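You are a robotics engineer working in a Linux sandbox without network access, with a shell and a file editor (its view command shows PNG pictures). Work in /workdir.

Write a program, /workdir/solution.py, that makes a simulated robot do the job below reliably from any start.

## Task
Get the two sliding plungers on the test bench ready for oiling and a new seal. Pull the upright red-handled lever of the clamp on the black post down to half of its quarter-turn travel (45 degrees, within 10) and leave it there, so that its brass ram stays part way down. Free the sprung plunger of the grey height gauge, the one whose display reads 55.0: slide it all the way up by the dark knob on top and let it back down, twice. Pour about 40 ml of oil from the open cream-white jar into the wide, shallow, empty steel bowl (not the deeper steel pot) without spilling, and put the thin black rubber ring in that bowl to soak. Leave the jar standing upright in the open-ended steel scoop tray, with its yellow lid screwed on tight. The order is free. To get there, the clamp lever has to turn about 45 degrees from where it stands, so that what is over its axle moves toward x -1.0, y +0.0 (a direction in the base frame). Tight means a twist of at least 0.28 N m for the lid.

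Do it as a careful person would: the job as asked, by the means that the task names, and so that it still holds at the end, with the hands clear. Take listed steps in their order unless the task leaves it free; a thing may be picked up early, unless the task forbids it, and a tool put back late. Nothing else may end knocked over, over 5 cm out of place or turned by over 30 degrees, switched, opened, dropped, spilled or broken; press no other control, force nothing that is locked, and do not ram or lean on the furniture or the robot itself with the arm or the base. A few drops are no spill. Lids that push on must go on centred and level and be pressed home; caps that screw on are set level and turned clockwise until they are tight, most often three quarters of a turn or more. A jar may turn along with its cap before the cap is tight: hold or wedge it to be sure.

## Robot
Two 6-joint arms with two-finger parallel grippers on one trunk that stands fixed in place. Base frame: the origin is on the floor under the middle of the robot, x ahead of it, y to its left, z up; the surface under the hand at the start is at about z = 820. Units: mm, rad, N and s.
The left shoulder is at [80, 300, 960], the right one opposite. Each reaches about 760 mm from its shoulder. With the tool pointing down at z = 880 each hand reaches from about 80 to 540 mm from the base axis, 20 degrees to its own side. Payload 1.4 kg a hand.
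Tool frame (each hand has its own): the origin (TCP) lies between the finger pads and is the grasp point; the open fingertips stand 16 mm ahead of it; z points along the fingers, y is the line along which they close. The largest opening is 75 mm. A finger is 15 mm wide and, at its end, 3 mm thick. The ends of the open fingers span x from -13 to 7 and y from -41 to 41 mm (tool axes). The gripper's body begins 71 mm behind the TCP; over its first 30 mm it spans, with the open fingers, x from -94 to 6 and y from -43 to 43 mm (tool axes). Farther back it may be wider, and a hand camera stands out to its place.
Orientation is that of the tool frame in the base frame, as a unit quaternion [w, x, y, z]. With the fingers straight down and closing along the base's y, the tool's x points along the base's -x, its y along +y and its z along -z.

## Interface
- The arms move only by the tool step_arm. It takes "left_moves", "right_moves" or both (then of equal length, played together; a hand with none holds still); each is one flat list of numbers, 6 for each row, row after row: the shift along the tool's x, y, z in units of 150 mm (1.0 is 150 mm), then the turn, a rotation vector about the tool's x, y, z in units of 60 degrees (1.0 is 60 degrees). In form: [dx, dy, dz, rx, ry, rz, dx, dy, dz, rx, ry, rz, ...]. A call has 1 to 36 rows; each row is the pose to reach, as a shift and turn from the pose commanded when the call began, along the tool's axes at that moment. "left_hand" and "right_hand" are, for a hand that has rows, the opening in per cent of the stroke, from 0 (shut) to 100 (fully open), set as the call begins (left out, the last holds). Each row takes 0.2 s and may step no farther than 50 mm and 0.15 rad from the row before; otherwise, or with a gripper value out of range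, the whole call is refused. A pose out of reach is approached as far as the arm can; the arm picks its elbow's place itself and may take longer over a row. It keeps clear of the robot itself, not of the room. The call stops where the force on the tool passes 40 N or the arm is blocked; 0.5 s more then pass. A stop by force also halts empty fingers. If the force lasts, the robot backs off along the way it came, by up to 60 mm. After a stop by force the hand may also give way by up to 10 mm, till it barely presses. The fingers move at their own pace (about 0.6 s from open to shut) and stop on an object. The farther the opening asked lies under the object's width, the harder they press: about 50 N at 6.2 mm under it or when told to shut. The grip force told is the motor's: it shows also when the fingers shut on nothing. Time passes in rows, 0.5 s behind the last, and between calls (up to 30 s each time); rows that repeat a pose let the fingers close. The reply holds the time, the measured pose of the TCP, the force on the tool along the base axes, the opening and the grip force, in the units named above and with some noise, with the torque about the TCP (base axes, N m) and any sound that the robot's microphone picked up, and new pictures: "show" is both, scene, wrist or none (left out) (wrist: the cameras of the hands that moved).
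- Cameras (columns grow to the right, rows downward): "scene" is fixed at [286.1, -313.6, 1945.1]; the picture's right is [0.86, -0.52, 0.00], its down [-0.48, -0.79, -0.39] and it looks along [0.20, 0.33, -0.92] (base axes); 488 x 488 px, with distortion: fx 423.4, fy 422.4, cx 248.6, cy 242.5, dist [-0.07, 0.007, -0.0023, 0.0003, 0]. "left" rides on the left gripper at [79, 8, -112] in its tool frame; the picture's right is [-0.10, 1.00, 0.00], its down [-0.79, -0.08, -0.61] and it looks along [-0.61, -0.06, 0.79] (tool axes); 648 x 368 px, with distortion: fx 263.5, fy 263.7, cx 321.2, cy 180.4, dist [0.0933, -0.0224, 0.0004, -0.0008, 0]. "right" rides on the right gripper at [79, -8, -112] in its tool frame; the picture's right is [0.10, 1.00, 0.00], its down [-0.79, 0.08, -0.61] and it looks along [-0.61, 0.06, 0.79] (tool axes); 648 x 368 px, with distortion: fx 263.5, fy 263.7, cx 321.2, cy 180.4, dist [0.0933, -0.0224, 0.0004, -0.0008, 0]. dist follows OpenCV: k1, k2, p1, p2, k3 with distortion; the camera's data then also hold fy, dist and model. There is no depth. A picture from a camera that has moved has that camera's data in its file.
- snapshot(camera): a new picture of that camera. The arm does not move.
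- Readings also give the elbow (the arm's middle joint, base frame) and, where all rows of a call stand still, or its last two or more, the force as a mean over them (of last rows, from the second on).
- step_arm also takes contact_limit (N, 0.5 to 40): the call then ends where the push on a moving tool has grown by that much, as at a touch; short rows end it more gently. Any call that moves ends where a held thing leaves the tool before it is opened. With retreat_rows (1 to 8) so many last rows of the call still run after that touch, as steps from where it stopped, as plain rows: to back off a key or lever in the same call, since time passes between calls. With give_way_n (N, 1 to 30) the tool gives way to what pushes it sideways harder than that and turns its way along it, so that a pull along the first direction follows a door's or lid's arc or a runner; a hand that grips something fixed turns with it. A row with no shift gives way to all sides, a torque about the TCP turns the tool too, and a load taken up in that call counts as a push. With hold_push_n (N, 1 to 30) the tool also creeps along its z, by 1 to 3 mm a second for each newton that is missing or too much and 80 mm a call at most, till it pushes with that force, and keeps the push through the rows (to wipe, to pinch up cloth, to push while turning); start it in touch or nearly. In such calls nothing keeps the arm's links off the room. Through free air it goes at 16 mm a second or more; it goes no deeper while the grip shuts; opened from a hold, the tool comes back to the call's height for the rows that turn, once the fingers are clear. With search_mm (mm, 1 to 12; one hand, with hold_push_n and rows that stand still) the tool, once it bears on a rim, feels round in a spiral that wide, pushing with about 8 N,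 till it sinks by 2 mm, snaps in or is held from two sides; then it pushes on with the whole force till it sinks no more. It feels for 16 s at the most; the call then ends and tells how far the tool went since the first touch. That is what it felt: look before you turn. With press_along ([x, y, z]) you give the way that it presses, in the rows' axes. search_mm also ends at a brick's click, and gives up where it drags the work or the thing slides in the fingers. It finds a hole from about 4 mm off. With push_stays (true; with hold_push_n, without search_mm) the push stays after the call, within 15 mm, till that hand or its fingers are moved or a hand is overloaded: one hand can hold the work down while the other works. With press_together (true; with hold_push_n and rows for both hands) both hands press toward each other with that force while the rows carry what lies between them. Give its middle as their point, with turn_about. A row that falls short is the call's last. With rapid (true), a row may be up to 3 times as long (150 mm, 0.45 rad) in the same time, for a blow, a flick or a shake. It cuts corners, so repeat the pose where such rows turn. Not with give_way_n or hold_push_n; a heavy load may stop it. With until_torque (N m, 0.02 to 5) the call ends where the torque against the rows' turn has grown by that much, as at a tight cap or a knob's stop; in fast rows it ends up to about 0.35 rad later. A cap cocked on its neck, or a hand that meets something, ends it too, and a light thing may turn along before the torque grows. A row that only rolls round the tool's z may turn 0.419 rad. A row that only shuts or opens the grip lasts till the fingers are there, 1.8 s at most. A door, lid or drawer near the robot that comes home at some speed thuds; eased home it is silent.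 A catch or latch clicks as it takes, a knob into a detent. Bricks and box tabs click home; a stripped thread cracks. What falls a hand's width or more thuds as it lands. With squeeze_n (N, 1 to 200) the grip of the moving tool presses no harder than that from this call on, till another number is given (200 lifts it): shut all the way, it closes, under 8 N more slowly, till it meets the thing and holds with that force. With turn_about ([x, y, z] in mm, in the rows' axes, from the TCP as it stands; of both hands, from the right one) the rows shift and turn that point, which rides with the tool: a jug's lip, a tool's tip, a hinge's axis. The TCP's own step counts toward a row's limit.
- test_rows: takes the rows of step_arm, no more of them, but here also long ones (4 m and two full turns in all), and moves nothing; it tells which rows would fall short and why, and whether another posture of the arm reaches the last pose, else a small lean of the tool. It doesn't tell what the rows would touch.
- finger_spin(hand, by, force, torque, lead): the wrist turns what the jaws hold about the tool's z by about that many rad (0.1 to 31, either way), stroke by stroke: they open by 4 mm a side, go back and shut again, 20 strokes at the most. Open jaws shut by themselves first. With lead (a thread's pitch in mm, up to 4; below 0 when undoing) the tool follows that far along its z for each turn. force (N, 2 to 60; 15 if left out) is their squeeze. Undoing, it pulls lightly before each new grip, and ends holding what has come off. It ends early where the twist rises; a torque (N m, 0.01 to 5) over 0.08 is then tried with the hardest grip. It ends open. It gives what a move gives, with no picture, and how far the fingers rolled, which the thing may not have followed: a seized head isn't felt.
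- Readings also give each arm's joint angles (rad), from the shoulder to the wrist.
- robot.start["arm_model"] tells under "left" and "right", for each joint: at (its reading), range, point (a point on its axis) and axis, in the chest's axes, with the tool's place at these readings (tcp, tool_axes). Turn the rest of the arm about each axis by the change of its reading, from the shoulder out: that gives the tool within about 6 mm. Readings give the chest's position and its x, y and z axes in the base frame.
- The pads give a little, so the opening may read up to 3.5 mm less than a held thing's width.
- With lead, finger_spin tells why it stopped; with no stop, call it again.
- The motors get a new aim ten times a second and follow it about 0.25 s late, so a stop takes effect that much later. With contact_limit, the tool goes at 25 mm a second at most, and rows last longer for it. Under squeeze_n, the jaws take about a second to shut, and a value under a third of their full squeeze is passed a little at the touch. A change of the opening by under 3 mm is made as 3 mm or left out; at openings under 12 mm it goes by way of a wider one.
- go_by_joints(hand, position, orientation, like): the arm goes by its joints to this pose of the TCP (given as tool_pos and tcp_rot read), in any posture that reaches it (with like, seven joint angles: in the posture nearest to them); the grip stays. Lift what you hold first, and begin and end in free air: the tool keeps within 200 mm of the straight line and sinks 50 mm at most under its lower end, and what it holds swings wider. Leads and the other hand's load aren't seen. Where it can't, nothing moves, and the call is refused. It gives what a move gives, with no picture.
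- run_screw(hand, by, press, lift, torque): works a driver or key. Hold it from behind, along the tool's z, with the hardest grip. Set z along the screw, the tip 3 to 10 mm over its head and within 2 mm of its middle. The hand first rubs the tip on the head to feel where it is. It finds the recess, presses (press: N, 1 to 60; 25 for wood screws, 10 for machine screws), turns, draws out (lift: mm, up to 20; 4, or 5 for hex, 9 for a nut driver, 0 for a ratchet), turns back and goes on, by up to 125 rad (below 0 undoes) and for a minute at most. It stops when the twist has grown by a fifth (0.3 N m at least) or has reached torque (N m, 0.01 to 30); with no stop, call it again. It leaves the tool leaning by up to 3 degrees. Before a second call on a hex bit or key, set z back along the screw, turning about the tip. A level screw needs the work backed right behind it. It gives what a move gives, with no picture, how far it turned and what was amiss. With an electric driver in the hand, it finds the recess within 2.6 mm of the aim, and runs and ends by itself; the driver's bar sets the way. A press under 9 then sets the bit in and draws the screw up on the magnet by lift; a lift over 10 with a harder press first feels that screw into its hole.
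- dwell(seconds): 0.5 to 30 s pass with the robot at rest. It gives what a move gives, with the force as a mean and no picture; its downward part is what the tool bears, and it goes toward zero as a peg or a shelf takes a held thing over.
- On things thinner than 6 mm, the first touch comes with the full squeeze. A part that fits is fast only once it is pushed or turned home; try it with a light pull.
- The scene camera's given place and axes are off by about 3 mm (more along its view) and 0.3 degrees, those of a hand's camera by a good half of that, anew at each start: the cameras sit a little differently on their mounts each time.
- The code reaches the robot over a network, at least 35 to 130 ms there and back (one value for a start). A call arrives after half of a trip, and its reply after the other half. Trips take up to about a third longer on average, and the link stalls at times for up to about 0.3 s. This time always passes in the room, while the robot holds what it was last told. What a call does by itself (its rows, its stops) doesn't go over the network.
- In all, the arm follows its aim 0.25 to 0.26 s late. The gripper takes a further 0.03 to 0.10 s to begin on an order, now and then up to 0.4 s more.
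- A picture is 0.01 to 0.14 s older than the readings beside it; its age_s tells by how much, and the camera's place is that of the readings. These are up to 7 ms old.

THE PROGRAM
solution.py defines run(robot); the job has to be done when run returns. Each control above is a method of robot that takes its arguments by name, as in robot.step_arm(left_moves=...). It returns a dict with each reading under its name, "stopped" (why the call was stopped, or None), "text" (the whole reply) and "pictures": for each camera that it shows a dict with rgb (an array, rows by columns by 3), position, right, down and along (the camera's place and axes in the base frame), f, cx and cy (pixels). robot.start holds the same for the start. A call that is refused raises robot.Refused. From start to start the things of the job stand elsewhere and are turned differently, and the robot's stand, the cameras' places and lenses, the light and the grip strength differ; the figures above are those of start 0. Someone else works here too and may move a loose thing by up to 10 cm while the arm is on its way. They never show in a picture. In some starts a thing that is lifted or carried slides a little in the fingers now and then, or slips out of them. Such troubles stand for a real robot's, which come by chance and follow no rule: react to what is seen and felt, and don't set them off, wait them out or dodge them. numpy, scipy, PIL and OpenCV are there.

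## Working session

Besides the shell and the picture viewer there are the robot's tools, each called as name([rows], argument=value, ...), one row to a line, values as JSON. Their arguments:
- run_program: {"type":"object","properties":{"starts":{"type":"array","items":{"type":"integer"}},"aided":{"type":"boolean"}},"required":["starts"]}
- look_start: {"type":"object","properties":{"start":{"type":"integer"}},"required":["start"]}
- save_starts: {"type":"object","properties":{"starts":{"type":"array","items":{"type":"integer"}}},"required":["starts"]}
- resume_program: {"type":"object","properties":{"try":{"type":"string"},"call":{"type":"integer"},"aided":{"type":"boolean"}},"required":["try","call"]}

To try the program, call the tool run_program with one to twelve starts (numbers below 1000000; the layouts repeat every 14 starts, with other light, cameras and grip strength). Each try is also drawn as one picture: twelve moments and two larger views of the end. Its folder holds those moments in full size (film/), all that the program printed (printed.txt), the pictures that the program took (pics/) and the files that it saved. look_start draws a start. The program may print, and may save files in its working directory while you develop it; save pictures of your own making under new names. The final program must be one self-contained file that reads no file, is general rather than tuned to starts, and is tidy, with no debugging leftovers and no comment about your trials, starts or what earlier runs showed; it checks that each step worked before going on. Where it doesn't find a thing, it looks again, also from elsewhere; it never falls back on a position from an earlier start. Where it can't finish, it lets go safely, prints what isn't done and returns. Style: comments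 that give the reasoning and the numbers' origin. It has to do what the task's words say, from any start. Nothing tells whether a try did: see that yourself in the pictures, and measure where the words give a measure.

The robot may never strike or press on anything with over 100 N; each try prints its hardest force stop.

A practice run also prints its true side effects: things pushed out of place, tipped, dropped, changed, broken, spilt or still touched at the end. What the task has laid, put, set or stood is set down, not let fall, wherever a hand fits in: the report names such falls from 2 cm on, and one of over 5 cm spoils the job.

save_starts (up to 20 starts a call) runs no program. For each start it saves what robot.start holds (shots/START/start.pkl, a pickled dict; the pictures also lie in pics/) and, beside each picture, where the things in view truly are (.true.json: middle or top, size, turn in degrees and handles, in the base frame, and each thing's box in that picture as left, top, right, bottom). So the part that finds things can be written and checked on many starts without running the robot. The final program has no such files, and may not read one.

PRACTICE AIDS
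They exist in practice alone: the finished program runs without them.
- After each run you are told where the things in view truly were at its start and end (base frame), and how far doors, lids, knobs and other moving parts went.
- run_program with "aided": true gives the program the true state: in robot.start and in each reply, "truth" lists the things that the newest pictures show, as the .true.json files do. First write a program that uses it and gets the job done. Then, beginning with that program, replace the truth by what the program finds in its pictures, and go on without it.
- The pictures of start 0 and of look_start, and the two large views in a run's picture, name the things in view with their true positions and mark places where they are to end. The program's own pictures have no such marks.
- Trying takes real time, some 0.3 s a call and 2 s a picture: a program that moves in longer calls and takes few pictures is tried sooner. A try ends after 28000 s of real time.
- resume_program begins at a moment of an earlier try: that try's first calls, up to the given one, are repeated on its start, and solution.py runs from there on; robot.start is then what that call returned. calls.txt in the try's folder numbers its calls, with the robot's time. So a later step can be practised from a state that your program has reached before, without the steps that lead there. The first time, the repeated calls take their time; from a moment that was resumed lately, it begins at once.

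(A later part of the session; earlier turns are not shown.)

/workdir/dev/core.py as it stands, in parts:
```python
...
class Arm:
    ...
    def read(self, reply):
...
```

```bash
            raise Trouble(f"the {thing.name} is not where it was")
        thing.foot, thing.axes = foot, axes
        return view

    def posts(self, *but):
        """All that is in the way, as upright cylinders."""
        fixtures = [[*p[:2], 45, 320] for p in (self.gauge, self.clamp) if p is not None]
        return np.vstack([np.reshape(fixtures, (-1, 4)), [[0, 0, 100, 1000]]]       # and the robot's trunk
                         + [t.posts() for t in self.loose if t not in but and t.foot is not None])

    def overhead(self, arm, p, R):
        """This pose, raised until the whole hand is over all loose things."""
        shape = hand_shape(arm, WIDE)
        lowest = p[2] + (shape[:, :3] @ R[2] - shape[:, 3]).min()
        return p + max(0, BENCH + OVERHEAD - lowest) * UP, R

    def rise(self, arm):
        p, R = self.overhead(arm, *arm.true_pose(arm.goal))
        if p[2] > arm.p[2] + 10:
            arm.line(p, R)

    def travel(self, arm, p, R, opening=WIDE):
        """Take an empty hand over everything to a pose, or to above it."""
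        self.rise(arm)
        arm.play(arm.sweep([arm.nearest(*self.overhead(arm, p, R))]), opening)

    def park(self, arm):
        p, R = posture(arm, PARK)
        if norm(arm.p - p) > 30:
            self.travel(arm, p, R)

    def carry(self, arm, p, R):
        """Take a load to a pose, or to above it: low, and round things sooner than over them."""
        load = arm.load
        poses = [arm.true_pose(arm.goal)] + arm.between(p, R, 15)
        line, axes = (np.array(part) for part in zip(*poses))
        outline = np.pad(load.thing.outline(load.foot, load.axes), ((0, 0), (0, 1)))
        shape = np.vstack([hand_shape(arm, arm.opening), outline])
        offsets, posts = np.einsum("nij,kj->nki", axes, shape[:, :3]), self.posts(load.thing)
        posts = posts[posts[:, 3] < OVERHEAD]
        bow = np.sin(np.linspace(0, np.pi, len(line)))[:, None] * level(heading(line[-1] - line[0]) + 90)
        routes = []
        for swerve in (0, 30, -30, 60, -60, 90, -90):
            route = line + swerve * bow
            near = beside(route[:, None] + offsets, posts) < SKIM + shape[:, 3:]
            under = (near * posts[:, 3]).max(2)
            route[:, 2] = BENCH + SKIM + (under + shape[:, 3] - offsets[..., 2]).max(1)
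            overhang = np.maximum(self.front + load.thing.radius - route[:, 0], 0)
            far = np.maximum(route[:, 0] - max(line[0, 0], line[-1, 0], 480), 0)
            routes.append((route[:, 2].mean() + 5 * (overhang + far).mean() + 0.03 * abs(swerve), route))
        route = min(routes, key=lambda r: r[0])[1]
        route[[0, -1], 2] = np.maximum(route[[0, -1], 2], line[[0, -1], 2])
        # Climb and sink at 45 degrees at most, so that the trailing arm cuts no corner.
        apart = np.linalg.norm(route[:, None, :2] - route[:, :2], axis=2)
        route[:, 2] = (route[:, 2] - apart).max(1)
        arm.follow(list(zip(route, axes)), step=16, most=30)

    def suitability(self, thing, spots, arms):
        """With how many mm to spare these arms could work on the thing from above at each spot."""
        posts = self.posts(thing)
        # Beside something tall, the fingers need room too.
        room = (beside(spots, posts) - thing.radius - np.where(posts[:, 3] > 20, 40, 12)).min(-1)
        reach = [TOP_REACH[arm.side] - np.linalg.norm((spots - arm.points[0])[..., :2], axis=-1) for arm in arms]
        return np.min([room, spots[..., 0] - self.front - thing.radius - 8] + reach, axis=0)

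    def free_spot(self, thing, arms):
        """A spot near the thing that suits these arms, or None."""
        spots = plan_grid(self.front, 500, -400, 400, BENCH, 5).reshape(-1, 3)
        spare = self.suitability(thing, spots, arms)
        best = (np.minimum(spare, 20) - 0.03 * np.linalg.norm(spots - thing.foot, axis=1)).argmax()
        return spots[best] if spare[best] >= 0 else None

    def grasp_point(self, thing, foot, R):
        height, depth, _ = thing.hold
        return foot + height * UP - depth * R[:, 2]

    def choose_grasp(self, arms, thing, pitches, goal=None):
        """The arm and the axes that take a thing, and bring it to the goal, most steeply
        and with most room round the hand; None if there are none."""
        posts, choices = self.posts(thing), []
        for arm, pitch, swing in itertools.product(arms, pitches, range(-45, 91, 15)):
            poses = []
            for foot in [thing.foot] + ([] if goal is None else [goal]):
                R = aim(arm.facing(foot) + swing, pitch)
                poses.append((self.grasp_point(thing, foot, R), R))
            if all(arm.solve(p + 10 * unit(p - arm.points[0]), R) is not None for p, R in poses):
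                ways = [(p - back * R[:, 2], R) for p, R in poses for back in (0, 35, 70)]
                gap = clearance(hand_shape(arm, WIDE), ways, posts)
                if gap > 5:
                    merit = min(gap, 20) + 0.2 * pitch - 0.08 * abs(swing - self.shift(self.tries))
                    choices.append((merit, arm, poses[0][1]))
        return max(choices, key=lambda c: c[0])[1:] if choices else None

    def approach(self, arm, thing, R, aside=0.0):
        """Come at a thing along the fingers, and correct the aim by two looks on the way.
        Returns the point at which to take it, and the pictures with its place in each."""
        def point():
            return self.grasp_point(thing, thing.foot, R) + aside * R[:, 1]

        self.travel(arm, point() - 120 * R[:, 2], R)
        looks = []
        for back in (120, 70):
            arm.line(point() - back * R[:, 2], R)
            looks.append((self.see(arm, thing), thing.foot))
        return point(), looks

    def reach_round(self, arm, thing, R):
        """Bring the open fingers round a thing. Returns the looks taken on the way."""
        p, looks = self.approach(arm, thing, R)
        arm.line(p - 35 * R[:, 2], R, step=12)
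        arm.line(p, R, step=7)
        return looks

    def shut_on(self, arm, thing):
        """Shut the fingers, and check by their opening that the thing is between them."""
        arm.grip(0)
        width = thing.hold[2]
        if not max(width - 6, width / 2) < arm.opening < width + 4:     # the pads give up to 3.5 mm
            raise Trouble(f"the fingers shut to {arm.opening} mm, not on the {thing.name}")
        arm.load = Load(arm, thing, thing.foot)

    def take(self, arm, R, thing):
        self.reach_round(arm, thing, R)
        self.shut_on(arm, thing)

    def lower(self, arm, p, R):
        """Lower a load until it rests at this pose, and let go of it."""
        arm.line(p + 12 * UP, R, step=10)
        # Aimed 7 mm too low, the soft arm presses with about 3 N.
        arm.line(p - 7 * UP, R, step=4, touching=True, hold=1)
        thing, foot = arm.load.thing, arm.load.pose()[0]
        if foot[2] > (p + R @ arm.load.foot)[2] + 9:
            raise Trouble(f"something is under the {thing.name}")
        arm.line(at_height(p, arm.p[2] - BENCH), R, touching=True)
        thing.foot, arm.load = foot, None
        arm.grip(min(WIDE, thing.hold[2] + 15))

    def back_off(self, arm, distance=70.0):
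        p, R = arm.true_pose(arm.goal)
        arm.line(p - distance * R[:, 2], R, step=12)

    def set_down(self, arm, spot):
        """Carry the load to a spot and leave it there, with the open fingers still round it."""
        R = yaw(arm.facing(spot) - arm.facing(arm.p)) @ arm.R
        self.carry(arm, *arm.load.standing(spot, R))
        arm.load.measure(arm.look())
        self.lower(arm, *arm.load.standing(spot, R))

    def move(self, thing, spot):
        grasp = self.choose_grasp(self.arms, thing, (90, 80, 70, 62, 55, 45), spot)
        if grasp is None:
            raise Trouble(f"no hand can take the {thing.name} where it is")
        arm = grasp[0]
        self.take(*grasp, thing)
        self.set_down(arm, spot)
        self.back_off(arm, 90)
        self.see(arm, thing)
        self.park(arm)

    def spot_for(self, thing, arm):
        """A spot at which this arm, and the other too if it can be, reaches a thing from above."""
        for arms in (self.arms, [arm]):
            spot = self.free_spot(thing, arms)
            if spot is not None:
                return spot
        raise Trouble(f"there is no free spot for the {thing.name}")

    def from_above(self, arm, thing):
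        """Axes with which this arm takes a thing from straight above. A thing that stands
        too far off or too tight for that is first moved, with the fingers at a slant."""
        for _ in range(3):
            grasp = self.choose_grasp([arm], thing, [90])
            if grasp and (thing is self.lid or self.suitability(thing, thing.foot, [arm]) > -12):
                return grasp[1]
            self.move(thing, self.spot_for(thing, arm))
        raise Trouble(f"the {thing.name} cannot be taken from above")

    def let_go(self):
        """After a mishap: set down what is still held, open the hands and park them."""
        for arm in (self.right, self.left):
            if arm.holding():
                load = arm.load
                free = beside(load.origin, self.posts(load.thing)).min() > load.thing.radius + 5
                self.set_down(arm, load.origin if free else self.spot_for(load.thing, arm))
            elif arm.load:
                arm.load.thing.sure, arm.load = False, None
            if norm(arm.p - posture(arm, PARK)[0]) > 30:
                arm.grip(WIDE if arm.opening > 25 else 40)
                self.back_off(arm)
                self.park(arm)
E
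cat > job.py <<'E'


# -------------------------------------------------------------------- the job

DOSE = 40.0             # ml, from the task
LEVER_GOAL = 45.0       # degrees, from the task
TIGHT = 0.65            # N m as read: the task's 0.28, the joints' friction of up to 0.15, and a margin
# The lid finds the neck from a few mm off if it goes on as by hand: tilted, hooked over the
# near side of the rim, pushed across and then levelled. Each key holds its offset away from
# the robot, the height of its lower edge's centre, and its tilt.
HOOK = np.array([(-7, 100, 13), (-7, 90.5, 13), (3, 89.5, 13), (4.5, 85, 7), (5, 80, 0), (5, 73, 0)])
SEATED = 83.5           # a lid on its thread has that edge at 80, one that rides on the rim at 87


class Job(Bench):
    def __init__(self, robot):
        super().__init__(robot)
        self.oil_at_first = None    # ml
        self.oil_now = None
        self.tight = False
        self.strokes = 0
        self.axle = None

    # The ring goes in before the oil, which keeps the fingers dry.

    def soak_ring(self):
        arm, ring, bowl = self.right, self.ring, self.bowl
        self.need(bowl)
        if not ring.sure or norm(ring.foot - bowl.foot) < BOWL_R:      # it may have fallen in already
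            self.travel(arm, *self.over_bowl())
        else:
            self.take_ring()
            self.carry(arm, *self.over_bowl())
            self.see(arm, bowl)
            # A little toward the robot, as the fingers' roots stand out the other way.
            p, R = self.over_bowl()
            tips = bowl.foot - 8 * level(arm.facing(p)) - arm.load.foot[1] * R[:, 1]
            self.lower(arm, tips + (BOWL_FLOOR + 4) * UP - 16 * R[:, 2], R)
        arm.line(*self.over_bowl(), step=15)
        arm.grip(WIDE)
        view = self.see(arm, bowl)
        if not ring.search([view], box_round(bowl.foot, 45)) or norm(ring.foot - bowl.foot) > BOWL_R - RING_R:
            ring.sure = False
            raise Trouble("the ring does not show in the bowl")
        self.loose.remove(ring)

    def over_bowl(self):
        """A pose from which the right hand sees into the bowl, and can go down into it."""
        for pitch in (80, 72, 64, 56):
            R = aim(self.right.facing(self.bowl.foot), pitch)
            if self.right.solve(self.bowl.foot + 40 * UP, R) is not None:
                return self.bowl.foot + 125 * UP, R
        raise Trouble("the bowl is out of reach")

    def take_ring(self):
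        """Pinch the ring's wall, one fingertip inside it and one outside."""
        arm, ring = self.right, self.ring
        posts, choices = self.posts(ring), []
        for pitch, swing, aside in itertools.product((90, 80, 70), range(-90, 91, 15), (RING_R, -RING_R)):
            R = aim(arm.facing(ring.foot) + swing, pitch)
            p = self.grasp_point(ring, ring.foot, R) + aside * R[:, 1]
            if arm.solve(p + 10 * unit(p - arm.points[0]), R) is not None:
                gap = min(clearance(hand_shape(arm, 22), [(p, R)], posts),
                          clearance(hand_shape(arm, WIDE), [(p - 70 * R[:, 2], R)], posts))
                choices.append((min(gap, 15) + 0.5 * pitch - 0.05 * abs(swing - self.shift(self.tries)), R, aside))
        if not choices:
            raise Trouble("the ring is out of reach")
        _, R, aside = max(choices, key=lambda c: c[0])
        p = self.approach(arm, ring, R, aside)[0]
        arm.grip(22)
        arm.line(p + 14 * UP, R, step=8)
        arm.line(p - 6 * UP, R, step=5, touching=True)      # the fingertips must rest on the bench
        self.shut_on(arm, ring)

    # The oil is dosed by tilt: a jar held still keeps just what lies lower than its lip.

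    def pour_oil(self):
        arm, jar = self.right, self.jar
        self.need(jar, self.bowl)
        R = self.from_above(arm, jar)
        for _ in range(3):
            self.gauge_oil(self.reach_round(arm, jar, R))
            missing = DOSE - (self.oil_at_first - self.oil_now)
            if missing < 6:
                break
            self.shut_on(arm, jar)
            self.tip_out(missing)
            self.set_down(arm, self.spot_for(jar, self.left))
            R = aim(heading(-arm.R[:, 0]), 90)
            self.back_off(arm)
        else:
            raise Trouble("too little oil has left the jar")
        self.back_off(arm)
        print(f"poured {DOSE - missing:.0f} ml of {self.oil_at_first:.0f}")

    def gauge_oil(self, looks):
        """Read the level in the standing jar from the looks on the way in and one more."""
        looks = looks + [(self.see(self.right, self.jar), self.jar.foot)]
        height = oil_height([oil_profile(*look) for look in looks])
        if height is None:
            raise Trouble("the oil's level does not show")
        self.oil_now = oil_volume(height)
        if self.oil_at_first is None:
            self.oil_at_first = self.oil_now

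    def tip_out(self, ml):
        """Tilt the jar's mouth toward the robot, over the bowl, until this much has run out."""
        arm, bowl, load = self.right, self.bowl, self.right.load
        tilts = np.arange(95.0, 20, -0.5)
        kept = [oil_kept(t) for t in tilts]
        onset, final = np.interp([self.oil_now, self.oil_now - ml], kept, tilts)
        head = arm.facing(bowl.foot)

        def pose(tilt):
            up = load.axes[:, 2]
            R = aim(head, 90 - tilt) @ align(up, -UP)
            lip = load.foot + JAR_H * up + (MOUTH_R + 1) * unit(np.cross(up, [0, 1, 0]))
            # The jar's foot stays 12 mm over the rim; later it is the camera that has to.
            t = np.radians(tilt)
            height = max(BOWL_H + 12 + JAR_H * np.cos(t) + (JAR_R - MOUTH_R - 1) * np.sin(t), 115)
            return bowl.foot - 8 * level(head) + height * UP - R @ lip, R

        def tip(start, end, by, hold=0):
            angles = np.linspace(start, end, int(np.ceil(abs(end - start) / by)) + 1)[1:]
            arm.follow([pose(t) for t in angles], hold=hold)

        first = next((t for t in range(20, int(onset) - 8, 5) if arm.solve(*pose(t - 3)) is not None), None)
        if first is None:
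            raise Trouble("the bowl is too far off to pour into")
        self.carry(arm, *pose(first))
        self.see(arm, bowl)
        tip(first, onset - 5, 3)
        load.measure(arm.look())
        tip(onset - 5, final - 3, 0.6)
        tip(final - 3, final, 0.6, hold=25)
        tip(final, first, 3)

    # The lid is started on the bench. The jar would turn along there before the lid is
    # tight, so it is then lifted by the lid, for the other hand to hold.

    def stow_jar(self):
        arm = self.left
        self.need(*self.loose)
        if self.closed not in self.loose:
            self.start_lid()
        if not self.tight:
            if not arm.load:
                self.take(arm, self.from_above(arm, self.closed), self.closed)
            self.tighten()
        self.put_in_tray()

    def twist(self, degrees, push=None):
        """Turn the left hand clockwise about the axis of the lid in it."""
        arm = self.left
        p, R = arm.true_pose(arm.goal)
        centre = vec(*arm.load.foot[:2], 0)
        turns = [R @ yaw(a) for a in np.linspace(0, degrees, int(abs(degrees) / 6) + 2)[1:]]
        arm.follow([(p + (R - T) @ centre, T) for T in turns], hold=2, touching=True, push=push)

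    def start_lid(self):
        """Put the lid on the jar's thread, give it a third of a turn, and lift the jar by it."""
        arm, jar, lid = self.left, self.jar, self.lid
        self.from_above(arm, jar)
        self.take(arm, self.from_above(arm, lid), lid)
        head = arm.facing(jar.foot)

        def pose(offset, height, tilt):     # rolled back, to leave the wrist its whole turn
            R = aim(head, 90 - tilt, -100)
            return jar.foot + offset * level(head) + height * UP - R @ arm.load.foot, R

        for attempt in range(5):
            p, R = pose(0, 114, 0)
            (arm.line if attempt else functools.partial(self.carry, arm))(p + 7 * level(head + 90), R)
            self.see(arm, jar)
            if arm.load.axes[2, 2] > -np.cos(np.radians(7)):
                raise Trouble("the lid has turned in the fingers")
            arm.line(*pose(HOOK[0, 0], 108, HOOK[0, 2]), step=6)
            arm.line(*pose(*HOOK[0]), step=4)
            keys = np.vstack([np.linspace(a, b, 5)[1:] for a, b in zip(HOOK, HOOK[1:])])
            arm.follow([pose(*key) for key in keys[:12]], most=6, touching=True)
            if arm.load.pose()[0][2] < jar.foot[2] + SEATED + 3.5:
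                arm.follow([pose(*key) for key in keys[12:]], most=6, touching=True)
                if arm.load.pose()[0][2] < jar.foot[2] + SEATED:
                    break
            arm.line(*pose(0, 108, 8), step=5, touching=True)
        else:
            raise Trouble("the lid does not go onto the jar's neck")
        foot, press = arm.load.pose()[0], -11 * UP      # enough to keep the jar from turning along
        arm.line(*arm.load.standing(at_height(foot, LID_SEAT + 1), aim(head, 90, -100)), touching=True, push=press)
        self.twist(120, press)
        self.twist(0)
        on_lid, arm.load = arm.load, Load(arm, self.closed, at_height(arm.load.pose()[0], 0))
        self.loose = [self.closed] + [t for t in self.loose if t not in (jar, lid)]
        self.closed.foot, self.closed.sure = arm.load.origin, True
        arm.line(arm.p + SKIM * UP, step=6)
        expected = arm.load.foot
        if not arm.load.measure(arm.look()) or norm(arm.load.foot - expected) > 10:
            arm.load = on_lid
            self.loose = [jar, lid] + self.loose[1:]
            arm.line(arm.p + 20 * UP, step=6)
            raise Trouble("the jar does not hang on its lid")

    def tighten(self):
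        left, right, load = self.left, self.right, self.left.load
        # High enough for the right hand's camera, which hangs below its level fingers; and
        # leaning so that neither wrist comes to a stop.
        place = at_height((300, 160), 140)
        up = unit(UP - 0.32 * level(left.facing(place)) + 0.18 * level(right.facing(place)))
        R = align(UP, up) @ aim(left.facing(place), 90, -95)
        self.carry(left, place + 95 * UP, R)
        load.measure(left.look())
        foot, axes = load.pose()
        up = axes[:, 2]
        ahead = unit(np.cross(up, np.cross(level(right.facing(foot)), up)))
        R = np.c_[-up, np.cross(up, ahead), ahead]
        self.travel(right, foot + 27 * up - 130 * ahead, R)
        for back in (100, 60):
            right.line(foot + 27 * up - back * ahead, R, step=12)
            foot, axes, share = fit([right.look()], closed_jar_edges, foot, axes, vec(5, 5, 5, 2, 2, 0.01))
            if share < FOUND:
                raise Trouble("the right hand does not see the jar that it is to hold")
            up = axes[:, 2]
        right.line(foot + 27 * up - 30 * ahead, R, step=8)
        right.line(foot + 27 * up, R, step=6)
        right.grip(0)
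        if abs(right.opening - 2 * JAR_R) > 6:
            raise Trouble("the right hand has not got hold of the jar")
        turned = 0
        while True:
            twist = (left.torque - right.torque) @ up / 2
            if twist > TIGHT or turned > 500:       # a thread has under two turns
                break
            by = 15 if twist < 0.2 else 4
            if np.degrees(left.goal[5] - left.limits[5, 0]) < by + 6:
                self.twist(-5)
                left.load = None
                left.grip(2 * LID_R + 12)
                left.load, load.width = load, 0
                self.twist(-150)
                left.line(left.p + 4 * left.R[:, 2])
                left.grip(0)
                load.width, load.foot = left.opening, left.R.T @ (foot - left.p)
            self.twist(by)
            turned += by
        self.tight = twist > TIGHT
        self.twist(-6)      # unwind the arms, not the lid
        right.grip(WIDE)
        self.back_off(right, 120)
        self.park(right)
        if not self.tight:
            raise Trouble("the lid turns without getting tight")

    def put_in_tray(self):
        arm, jar, tray = self.left, self.closed, self.tray

        def floor():
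            return tray.foot + TRAY_FLOOR * UP

        def upright(swing):
            return arm.load.standing(floor(), aim(arm.facing(tray.foot) + swing, 90))

        if arm.load:
            poses = [upright(swing) for swing in (0, -30, 30, -60, 60, -90, 90)]
            R = next((R for p, R in poses if arm.solve(p + 10 * UP, R) is not None), None)
            if R is None:       # too far for fingers that point down: take it anew at a slant
                self.set_down(arm, self.spot_for(jar, arm))
                self.back_off(arm)
        if not arm.load:
            grasp = self.choose_grasp([arm], jar, (90, 80, 70, 62, 55), floor())
            if grasp is None:
                raise Trouble("the jar cannot be brought to the tray")
            self.take(*grasp, jar)
            R = yaw(arm.facing(tray.foot) - arm.facing(jar.foot)) @ grasp[1]
        self.carry(arm, *arm.load.standing(floor() + (tray.height + 15) * UP, R))
        self.see(arm, tray)
        arm.line(*arm.load.standing(floor() + (tray.height + 10) * UP, R))
        arm.line(*arm.load.standing(floor() + 35 * UP, R), step=10)
        self.lower(arm, *arm.load.standing(floor(), R))
        self.back_off(arm)
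        view = self.see(arm, jar).without(jar.outline(jar.foot, jar.axes, margin=2))
        foot, _, share = fit([view], tray.edges, tray.foot, tray.axes, STANDING)
        if share < FOUND or norm(foot - jar.foot) > 25:
            raise Trouble("the jar does not show in the middle of the tray")

    # The fixtures come last, as the pulled lever stands out toward the bowl.

    def home_in(self, arm, R, middle, edges, name):
        """Come at an upright handle with open fingers. Returns where it truly is."""
        self.travel(arm, middle - 140 * R[:, 2], R, opening=60)
        views = []
        for back in (140, 80, 40):
            arm.line(middle - back * R[:, 2], R)
            views.append(arm.look())
            found, _, share = fit(views[-2:], edges, middle, np.eye(3), vec(5, 5, 2, 0.01, 0.01, 0.01), (5, 3, 2, 2))
            if share >= FOUND:
                middle = found
        if share < FOUND:
            raise Trouble(f"the {name} does not show")
        return middle

    def free_plunger(self):
        if self.gauge is None:
            self.look_round()
        if self.gauge is None:
            raise Trouble("the height gauge was not found")
        knob = at_height(self.gauge + [12, 0, 0], KNOB_AT)      # the display is on the head's front
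        arm = self.left if knob[1] > 0 else self.right
        R = aim(arm.facing(knob) + self.shift(self.tries) / 2, 15)
        knob = self.home_in(arm, R, knob, knob_edges, "gauge's knob")
        while self.strokes < 2:
            arm.line(knob, R, step=8)
            arm.grip(0)
            if abs(arm.opening - 2 * KNOB_R) > 4:
                raise Trouble("the fingers are not on the gauge's knob")
            # Its travel is 40 mm. It is at its stop when a further 12 mm of aim, some 5 N,
            # raise it no more.
            heights = [arm.p[2]]
            for aimed in (60, 72):
                arm.line(knob + aimed * UP, R, step=6, touching=True, hold=2)
                heights.append(arm.p[2])
            held = arm.opening > KNOB_R
            arm.line(knob - 4 * UP, R, step=6, touching=True, hold=1)
            arm.grip(60)
            arm.line(knob - 40 * R[:, 2], R, step=10)
            if not held or heights[2] - heights[0] < 33 or heights[2] - heights[1] > 5:
                raise Trouble("the plunger did not come up to its stop")
            found, _, share = fit([arm.look()], knob_edges, knob, np.eye(3), vec(1, 2, 4, 0.01, 0.01, 0.01), (5, 3, 2))
            if share < FOUND or abs(found[2] - knob[2]) > 4:
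                raise Trouble("the plunger does not show back down")
            self.strokes += 1
        self.back_off(arm, 100)

    def pull_lever(self):
        if self.clamp is None:
            self.look_round()
        if self.clamp is None:
            raise Trouble("the clamp's lever was not found")
        arm = self.left if self.clamp[1] > 0 else self.right

        def pose(angle):    # the hand turns less than the lever: the round grip pivots in the pads
            return self.axle + LEVER_L * lever_way(angle), aim(0, 15 - angle / 3)

        def measure():
            views = []
            for side in (-1, 1):        # from the front, the lever's swing would hardly show
                self.travel(arm, self.axle + [-210, 130 * side, 80], aim(-30 * side, 18), opening=60)
                views.append(arm.look())
            angle = lever_angle(views, self.axle)
            if angle is None:
                raise Trouble("the lever's angle does not show")
            return angle

        if self.axle is None:
            grip = at_height(self.clamp, AXLE_AT + LEVER_L)
            self.axle = self.home_in(arm, aim(0, 15), grip, lever_edges, "lever") - LEVER_L * UP
            angle = 0.0
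        else:
            angle = measure()
        for _ in range(3):
            p, R = pose(angle)
            if norm(arm.p - p) > 60:
                self.travel(arm, p - 100 * R[:, 2], R, opening=60)
            arm.line(p - 35 * R[:, 2], R, step=15)
            arm.line(p, R, step=8)
            arm.grip(0, squeeze=15)
            if abs(arm.opening - 2 * GRIP_R) > 4:
                raise Trouble("the fingers are not on the lever")
            # The hand trails its aim, and the lever trails the hand by some 3 degrees.
            goal, aimed = LEVER_GOAL + 0.06 * (LEVER_GOAL - angle), angle
            for _ in range(3):
                arm_at = arm.p - self.axle
                short = goal - np.degrees(np.arctan2(-arm_at[0], arm_at[2]))
                if abs(short) < 1.5:
                    break
                steps = np.linspace(aimed, aimed + short, int(abs(short) / 3) + 2)[1:]
                arm.follow([pose(a) for a in steps], touching=True, hold=1)
                aimed += short
            arm.grip(60)
            self.back_off(arm, 110)
            angle = measure()
            if abs(angle - LEVER_GOAL) < 6:
                print(f"the lever stands at {angle:.0f} degrees")
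                return
        raise Trouble(f"the lever stays at {angle:.0f} degrees")

    def attempt(self, step, needed):
        """Try a step until it has worked, tidying up after each mishap. Tells whether it has."""
        for self.tries in range(6):
            try:
                self.let_go()
                if needed:
                    self.check_places(needed)
                step()
                for arm in self.arms:
                    self.park(arm)
                return True
            except Trouble as why:
                print(f"trouble: {why}")
        return False


def run(robot):
    job = Job(robot)
    steps = [("put the ring in the bowl", job.soak_ring, [job.ring, job.bowl]),
             ("pour the oil", job.pour_oil, [job.jar, job.bowl]),
             ("close the jar tight and stand it in the tray", job.stow_jar, [job.jar, job.closed, job.lid, job.tray]),
             ("work the gauge's plunger twice", job.free_plunger, []),
             ("pull the lever half way", job.pull_lever, [])]
    undone = [name for name, step, needed in steps if not job.attempt(step, needed)]
    if not job.attempt(job.let_go, []):
        undone.append("clear the hands")
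    print("not done: " + "; ".join(undone) if undone else "all done")
E
cat > spy.py <<'E'


import pickle as _pk, builtins as _bi, traceback as _tb
_f=open('out.txt','w')
def P(*a): _bi.print(*a,file=_f,flush=True)
def print(*a): P('>>>',*a); _bi.print(*a)
class Spy:
    def __init__(s,r): s.r=r; s.start=r.start; s.Refused=r.Refused; s.log=[]; s.tag=''; s.truth=r.start.get('truth'); s.n=0; s.t=0
    def __getattr__(s,n):
        f=getattr(s.r,n)
        def g(**kw):
            r=f(**kw); s.n+=1; s.t=r.get('time',s.t)
            if r.get('truth'): s.truth=r['truth']
            if r.get('stopped'): P('   STOP',s.n,r['stopped'][:110])
            snd=[l for l in r['text'].split('\n') if 'heard' in l]
            if snd: P('   ',snd)
            s.log.append((n,kw,{k:x for k,x in r.items() if k!='pictures'},s.tag)); return r
        return g
_views=[]; _spy=[]; _plays=[]; _arms=[]; _fits=[]; _stack=[]
_TN={'ring':'rubber o-ring','lid':'lid','bowl':'weighing bowl','jar':'assembly oil jar','closed_jar':'assembly oil jar','tray':'steel scoop tray goal','knob':'gauge lifting knob','lever':'clamp lever'}
def _tr(n):
    t=next((t for t in _spy[0].truth or [] if t['name']==_TN.get(n,n)),None)
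    return '' if not t else ' '.join(f'{k[0]}={t[k]}' for k in ('centre','top','tilt','now') if k in t)
_vi=View.__init__
def _init(self,*a,**k):
    _vi(self,*a,**k); self.i=len(_views); _views.append(self); self.tag='.'.join(_stack[-2:]); self.call=_spy[0].n; self.truth=_spy[0].truth
    if self.arm: self.opening=self.arm.opening
View.__init__=_init
_pl=Arm.play
def _play(self,qs,opening=None,**o):
    e=dict(side=self.side,q0=self.q.copy(),qs=np.array(qs),opening=opening,o=o,call=_spy[0].n,tag='.'.join(_stack)); _plays.append(e)
    try: _pl(self,qs,opening,**o)
    finally:
        e.update(q1=self.q.copy(),F=self.force,T=self.torque,open=self.opening)
        if 'look_round' not in _stack and 'park' not in _stack and 'travel' not in _stack:
            P(f'    {_spy[0].n} {self.side[0]} n{len(qs)} p={self.p.round(1)} e={(self.p-self.true_pose(qs[-1])[0]).round(1)} F={self.force.round(0)} o={self.opening}'+(f' T={self.torque[2]:.2f}/{self.other.torque[2]:.2f}' if 'twist' in _stack else ''))
Arm.play=_play
_ai=Arm.__init__
def _ainit(self,*a): _ai(self,*a); _arms.append(self)
Arm.__init__=_ainit
_fit=fit
def fit(views,edges,centre,axes,freedom,*a):
    r=_fit(views,edges,centre,axes,freedom,*a); n=edges.__name__[:-6]
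    _fits.append(dict(views=[v.i for v in views],name=n,c0=centre,a0=axes,r=r,tag='.'.join(_stack),clear=None if views[0].clear is _views[views[0].i].clear else np.packbits(views[0].clear>0),freedom=freedom))
    if 'look_round' not in _stack: P(f'  fit v{views[-1].i} {n} {r[0].round(1)} d={(r[0]-centre).round(1)} tilt={np.degrees(np.arccos(min(1,r[1][2,2]))):.1f} share={r[2]:.2f}',_tr(n))
    return r
_oh=oil_height
def oil_height(ps):
    h=_oh(ps); P('  OIL',h,h and round(oil_volume(h),1),[(float(SLICES[np.nanargmax(p)]),round(float(np.nanmax(p)),2)) for p in ps if np.isfinite(p).any()]); return h
_la=lever_angle
def lever_angle(*a):
    r=_la(*a); P('  LEVER',r,_tr('lever')); return r
def _wrap(cls,name):
    f=getattr(cls,name)
    def g(self,*a,**k):
        _stack.append(name); _spy[0].tag=name
        if name not in('travel','park','see','twist','let_go'): P(f'[{_spy[0].n} t{_spy[0].t}] {name}',*[getattr(x,'name',getattr(x,'side',np.round(x,1) if np.ndim(x)<2 and not isinstance(x,(list,str)) and not callable(x) else '')) for x in a])
        try: return f(self,*a,**k)
        finally:
            _stack.pop()
            if name=='look_round': P('  found',[(t.name,t.sure,None if t.foot is None else t.foot[:2].round()) for t in self.loose],self.front,self.gauge,self.clamp)
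    setattr(cls,name,g)
for _n in 'look_round check_places see travel park carry approach shut_on lower set_down move let_go soak_ring take_ring pour_oil gauge_oil tip_out stow_jar twist start_lid tighten put_in_tray home_in free_plunger pull_lever'.split(): _wrap(Job,_n)
_run=run
def run(robot):
    np.set_printoptions(precision=2,suppress=True,linewidth=200)
    r=Spy(robot); _spy.append(r)
    try: _run(r)
    except Exception: P(_tb.format_exc()); raise
    finally:
        arms={a.side:{k:x for k,x in a.__dict__.items() if k not in('robot','other','load')} for a in _arms}
        V=[dict(v.__dict__,arm=v.arm.side if v.arm else None,rgb=cv2.imencode('.png',v.rgb)[1],clear=cv2.imencode('.png',v.clear)[1]) for v in _views]
        _pk.dump(dict(arms=arms,views=V,calls=r.log,truth0=robot.start.get('truth'),plays=_plays,fits=_fits,start={k:x for k,x in robot.start.items() if k!='pictures'}),open('log.pkl','wb'))
E
sed -i 's/^import copy$/import copy\nimport functools\nimport itertools/' core.py
python - <<'E'
s=open('/workdir/dev/devlib.py').read()
s=s.replace("v.arm=arms.get(x['arm']); V.append(v)","v.arm=arms.get(x['arm']); V.append(v)\n    for v in V:\n        if v.rgb.ndim<3: v.rgb=cv2.imdecode(v.rgb,1); v.clear=cv2.imdecode(v.clear,0)")
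s=s.replace("exec(open('/workdir/dev/find.py').read())","for _p in ('find','hands','job'): exec(open(f'/workdir/dev/{_p}.py').read())")
s=s.replace("a.__dict__.update(x); arms[k]=a","a.__dict__.update(x); a.load=None; arms[k]=a")
open('/workdir/dev/devlib.py','w').write(s)
E
cat > build.sh <<'E'
#!/bin/bash
cd /workdir/dev; cat core.py edges.py models.py find.py hands.py job.py "$@" > ../solution.py; python -m py_compile ../solution.py && wc -l ../solution.py
E
chmod +x build.sh; ./build.sh spy.py
sed -i "s/^exec(open('things.py').read())//; s/TH=make_things()/TH={t.name:t for t in things() if t.name in('ring','tray')}/" t32.py; python t32.py | head -13; df -h /workdir | tail -1
```

```text
1694 ../solution.py
28 edge 220 | ring   6 .86 .65 .48 (.97 .01) | tray   2 .65 .30 .36 (.87 .30) 1
29 edge 260 | ring   8 .81 .14 .04 (.89 .14) | tray   6 .68 .49 .29 (.92 .17) 1
30 edge 260 | ring   7 .89 .48 .26 (1.00 .19) | tray   2 .57 .19 .15 (.48 .26) 1
31 edge 266 | ring   4 .91 .19 .16 (.98 .00) | tray   0 .62 .33 .24 (.86 .13) 1
32 edge 264 | ring   3 .92 .01 .12 (1.00 .00) | tray   3 .59 .23 .22 (.92 .15) 1
33 edge 260 | ring   6 .92 .44 .02 (.98 .01) | tray   5 .61 .07 .23 (.63 .35) 1
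34 edge 264 | ring   9 .97 .51 .23 (1.00 .00) | tray   7 .59 .13 .37 (.84 .28) 1
36 edge 264 | ring   7 .92 .16 .01 (1.00 .00) | tray   3 .59 .19 .16 (.90 .24) 1
37 edge 262 | ring   5 .92 .43 .28 (1.00 .19) | tray   4 .58 .20 .19 (.80 .22) 1
38 edge 210 | ring   3 .89 .49 .35 (1.00 .01) | tray   3 .48 .30 .17 (.64 .22) 1
40 edge 268 | ring   9 .80 .14 .00 (.79 .00) | tray   4 .54 .23 .53 (.81 .23) 1
41 edge 264 | ring   3 .97 .20 .20 (.93 .00) | tray   4 .52 .44 .18 (.78 .16) 1
06 edge 266 | ring   3 .83 .02 .13 (1.00 .17) | tray   1 .67 .21 .24 (.76 .26) 1
/dev/vda        252G  2.6G   79G   4% /Exception ignored on flushing sys.stdout:
BrokenPipeError: [Errno 32] Broken pipe
```

run_program(starts=[7], aided=true)

```text
start 7: the program crashed; ended at 68 s after 49 calls; force stops 0; side effects: none; picture: runs/023_start7/film.png
truly, at the start (base frame, mm): clamp lever middle [688.0, -208.0, 1068.0], turned to 0.0 degrees (shut 0.0, open 90.0); gauge lifting knob middle [670.0, 110.0, 1030.0], slid to -0.0 (shut 0.0, open 40.0); rubber o-ring middle [304.0, -89.0, 822.0], turned 153.0 degrees; weigh bowl top [462.0, -121.0, 824.0], turned -54.0 degrees; assembly oil jar middle [519.0, 50.0, 864.0], turned -132.0 degrees; weighing bowl middle [462.0, -121.0, 848.0], turned -54.0 degrees; steel scoop tray top [395.0, 268.0, 822.0], turned 76.0 degrees; steel scoop tray middle [384.0, 246.0, 855.0], turned 76.0 degrees; lid middle [390.0, 80.0, 827.0], turned -180.0 degrees; dust cap middle [628.0, 386.0, 889.0], turned -180.0 degrees; capped sample valve middle [628.0, 386.0, 862.0], turned -180.0 degrees; water pot middle [650.0, -330.0, 865.0], turned 180.0 degrees; tally button middle [650.0, 242.0, 880.0], slid to -0.0 (shut 0.0, open 4.0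); dust cap middle [628.0, 434.0, 889.0], turned -180.0 degrees; capped sample valve middle [628.0, 434.0, 862.0], turned -180.0 degrees; tally zero button middle [650.0, 215.0, 880.0], slid to -0.0 (shut 0.0, open 4.0)
truly, at the end (base frame, mm): clamp lever middle [688.0, -208.0, 1068.0], turned to 0.0 degrees (shut 0.0, open 90.0); gauge lifting knob middle [670.0, 110.0, 1030.0], slid to -0.0 (shut 0.0, open 40.0); rubber o-ring middle [304.0, -89.0, 822.0], turned 153.0 degrees; weigh bowl top [462.0, -121.0, 824.0], turned -54.0 degrees; assembly oil jar middle [519.0, 50.0, 864.0], turned -132.0 degrees; weighing bowl middle [462.0, -121.0, 848.0], turned -54.0 degrees; steel scoop tray top [395.0, 268.0, 822.0], turned 76.0 degrees; steel scoop tray middle [384.0, 246.0, 855.0], turned 76.0 degrees; dust cap middle [628.0, 434.0, 889.0], turned -180.0 degrees; dust cap middle [628.0, 386.0, 889.0], turned -180.0 degrees; dust cap middle [628.0, 482.0, 889.0], turned -180.0 degrees; capped sample valve middle [628.0, 434.0, 862.0], turned -180.0 degrees; capped sample valve middle [628.0, 386.0, 862.0], turned -180.0 degrees; lid middle [390.0, 80.0, 827.0], turned -180.0 degrees; capped sample valve middle [628.0, 482.0, 862.0], turned -180.0 degrees; sponge middle [630.0, -445.0, 836.0]
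truly, parts that move: clamp lever turns from 0 (shut) to 90 (open) degrees: 0 at the start, 0 to 0 on the way, 0 at the end; gauge lifting knob slides from 0 (shut) to 40 (open) mm: -0 at the start, -0 to -0 on the way, -0 at the end; tally button slides from 0 (shut) to 4 (open) mm: -0 at the start, -0 to -0 on the way, -0 at the end; tally zero button slides from 0 (shut) to 4 (open) mm: -0 at the start, -0 to -0 on the way, -0 at the end; clamp ram slides from 0 (shut) to 33 (open) mm: 0 at the start, 0 to 0 on the way, 0 at the end; sprung seal head slides from 0 (shut) to 5 (open) mm: -0 at the start, -0 to -0 on the way, -0 at the end
Traceback (most recent call last):
  File "solution.py", line 1689, in run
    try: _run(r)
         ~~~~^^^
  File "solution.py", line 1618, in run
    undone = [name for name, step, needed in steps if not job.attempt(step, needed)]
                                                          ~~~~~~~~~~~^^^^^^^^^^^^^^
  File "solution.py", line 1602, in attempt
    step()
    ~~~~^^
  File "solution.py", line 1679, in g
    try: return f(self,*a,**k)
                ~^^^^^^^^^^^^^
  File "solution.py", line 1241, in soak_ring
    self.take_ring()
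    ~~~~~~~~~~~~~~^^
  File "solution.py", line 1679, in g
    try: return f(self,*a,**k)
                ~^^^^^^^^^^^^^
  File "solution.py", line 1278, in take_ring
    p = self.approach(arm, ring, R, aside)[0]
        ~~~~~~~~~~~~~^^^^^^^^^^^^^^^^^^^^^
  File "solution.py", line 1678, in g
    if name not in('travel','park','see','twist','let_go'): P(f'[{_spy[0].n} t{_spy[0].t}] {name}',*[getattr(x,'name',getattr(x,'side',np.round(x,1) if np.ndim(x)<2 and not isinstance(x,(list,str)) and not callable(x) else '')) for x in a])
                                                                                                                                       ~~~~~~~~^^^^^
TypeError: unsupported operand type(s) for *: 'Arm' and 'float'
```

```bash
cd /workdir/dev; wc -l core.py edges.py models.py find.py hands.py job.py; grep -n "^def \|^class \|^# ---" core.py | head -50; python - <<'E'
s=open('spy.py').read()
s=s.replace("getattr(x,'name',getattr(x,'side',np.round(x,1) if np.ndim(x)<2 and not isinstance(x,(list,str)) and not callable(x) else ''))","getattr(x,'name',getattr(x,'side',np.round(x,1) if isinstance(x,(np.ndarray,float)) and np.ndim(x)<2 else ''))")
open('spy.py','w').write(s)
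E
./build.sh spy.py
```

```text
  461 core.py
  104 edges.py
   95 models.py
  223 find.py
  326 hands.py
  412 job.py
 1621 total
13:class Trouble(Exception):
17:# ------------------------------------------------------------------ geometry
19:def vec(*v):
23:def unit(v):
27:def norm(v):
31:def turn(rotvec):
35:def rotvec(R):
39:def yaw(deg):
43:def level(deg):
48:def heading(v):
52:def at_height(p, h):
57:def aim(head, pitch, roll=0.0):
62:def as_axes(columns):
67:def circle(centre, radius, axis=UP, n=72):
73:def align(a, b):
79:# ---------------------------------------------------------------------- arms
94:class Arm:
280:# ------------------------------------------------------------------- cameras
285:def finger_corners(opening, side):
293:class View:
365:def plan_grid(x0, x1, y0, y1, z, step=1.0):
371:# --------------------------------------------------------------- calibration
373:def bench_marks(view):
393:def shared_marks(a, b):
411:def calibrate(views, arms):
1694 ../solution.py
```

run_program(starts=[7], aided=true)

```text
start 7: the program ran to its end; ended at 443 s after 251 calls; force stops 0; side effects: none; picture: runs/024_start7/film.png
truly, at the start (base frame, mm): clamp lever middle [688.0, -208.0, 1068.0], turned to 0.0 degrees (shut 0.0, open 90.0); gauge lifting knob middle [670.0, 110.0, 1030.0], slid to -0.0 (shut 0.0, open 40.0); rubber o-ring middle [304.0, -89.0, 822.0], turned 153.0 degrees; weigh bowl top [462.0, -121.0, 824.0], turned -54.0 degrees; assembly oil jar middle [519.0, 50.0, 864.0], turned -132.0 degrees; weighing bowl middle [462.0, -121.0, 848.0], turned -54.0 degrees; steel scoop tray top [395.0, 268.0, 822.0], turned 76.0 degrees; steel scoop tray middle [384.0, 246.0, 855.0], turned 76.0 degrees; lid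 middle [390.0, 80.0, 827.0], turned -180.0 degrees; dust cap middle [628.0, 386.0, 889.0], turned -180.0 degrees; capped sample valve middle [628.0, 386.0, 862.0], turned -180.0 degrees; water pot middle [650.0, -330.0, 865.0], turned 180.0 degrees; tally button middle [650.0, 242.0, 880.0], slid to -0.0 (shut 0.0, open 4.0); dust cap middle [628.0, 434.0, 889.0], turned -180.0 degrees; capped sample valve middle [628.0, 434.0, 862.0], turned -180.0 degrees; tally zero button middle [650.0, 215.0, 880.0], slid to -0.0 (shut 0.0, open 4.0)
truly, at the end (base frame, mm): clamp lever middle [639.0, -208.0, 1046.0], turned to 48.8 degrees (shut 0.0, open 90.0); gauge lifting knob middle [670.0, 110.0, 1030.0], slid to -0.0 (shut 0.0, open 40.0); weigh bowl top [462.0, -121.0, 824.0], turned -54.0 degrees; assembly oil jar middle [394.0, 267.0, 866.0], turned 61.0 degrees; weighing bowl middle [462.0, -121.0, 848.0], turned -54.0 degrees; lid middle [394.0, 267.0, 906.0], turned 163.0 degrees; steel scoop tray middle [384.0, 246.0, 855.0], turned 76.0 degrees; dust cap middle [628.0, 434.0, 889.0], turned -180.0 degrees; dust cap middle [628.0, 386.0, 889.0], turned -180.0 degrees; dust cap middle [628.0, 482.0, 889.0], turned -180.0 degrees; capped sample valve middle [628.0, 434.0, 862.0], turned -180.0 degrees; capped sample valve middle [628.0, 386.0, 862.0], turned -180.0 degrees; capped sample valve middle [628.0, 482.0, 862.0], turned -180.0 degrees; sponge middle [630.0, -445.0, 836.0]; water pot middle [650.0, -330.0, 865.0], turned 180.0 degrees
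truly, parts that move: clamp lever turns from 0 (shut) to 90 (open) degrees: 0 at the start, 0 to 48.8 on the way, 48.8 at the end; gauge lifting knob slides from 0 (shut) to 40 (open) mm: -0 at the start, -0 to 40 on the way, -0 at the end; tally button slides from 0 (shut) to 4 (open) mm: -0 at the start, -0 to -0 on the way, -0 at the end; tally zero button slides from 0 (shut) to 4 (open) mm: -0 at the start, -0 to -0 on the way, -0 at the end; clamp ram slides from 0 (shut) to 33 (open) mm: 0 at the start, 0 to 17.9 on the way, 17.9 at the end; sprung seal head slides from 0 (shut) to 5 (open) mm: -0 at the start, -0 to -0 on the way, -0 at the end; test button slides from 0 (shut) to 4 (open) mm: -0 at the start, -0 to -0 on the way, -0 at the end; tester power switch turns from 0 (shut) to 60 (open) degrees: 0 at the start, 0 to 0 on the way, 0 at the end
poured 35 ml of 119
the lever stands at 50 degrees
all done
```

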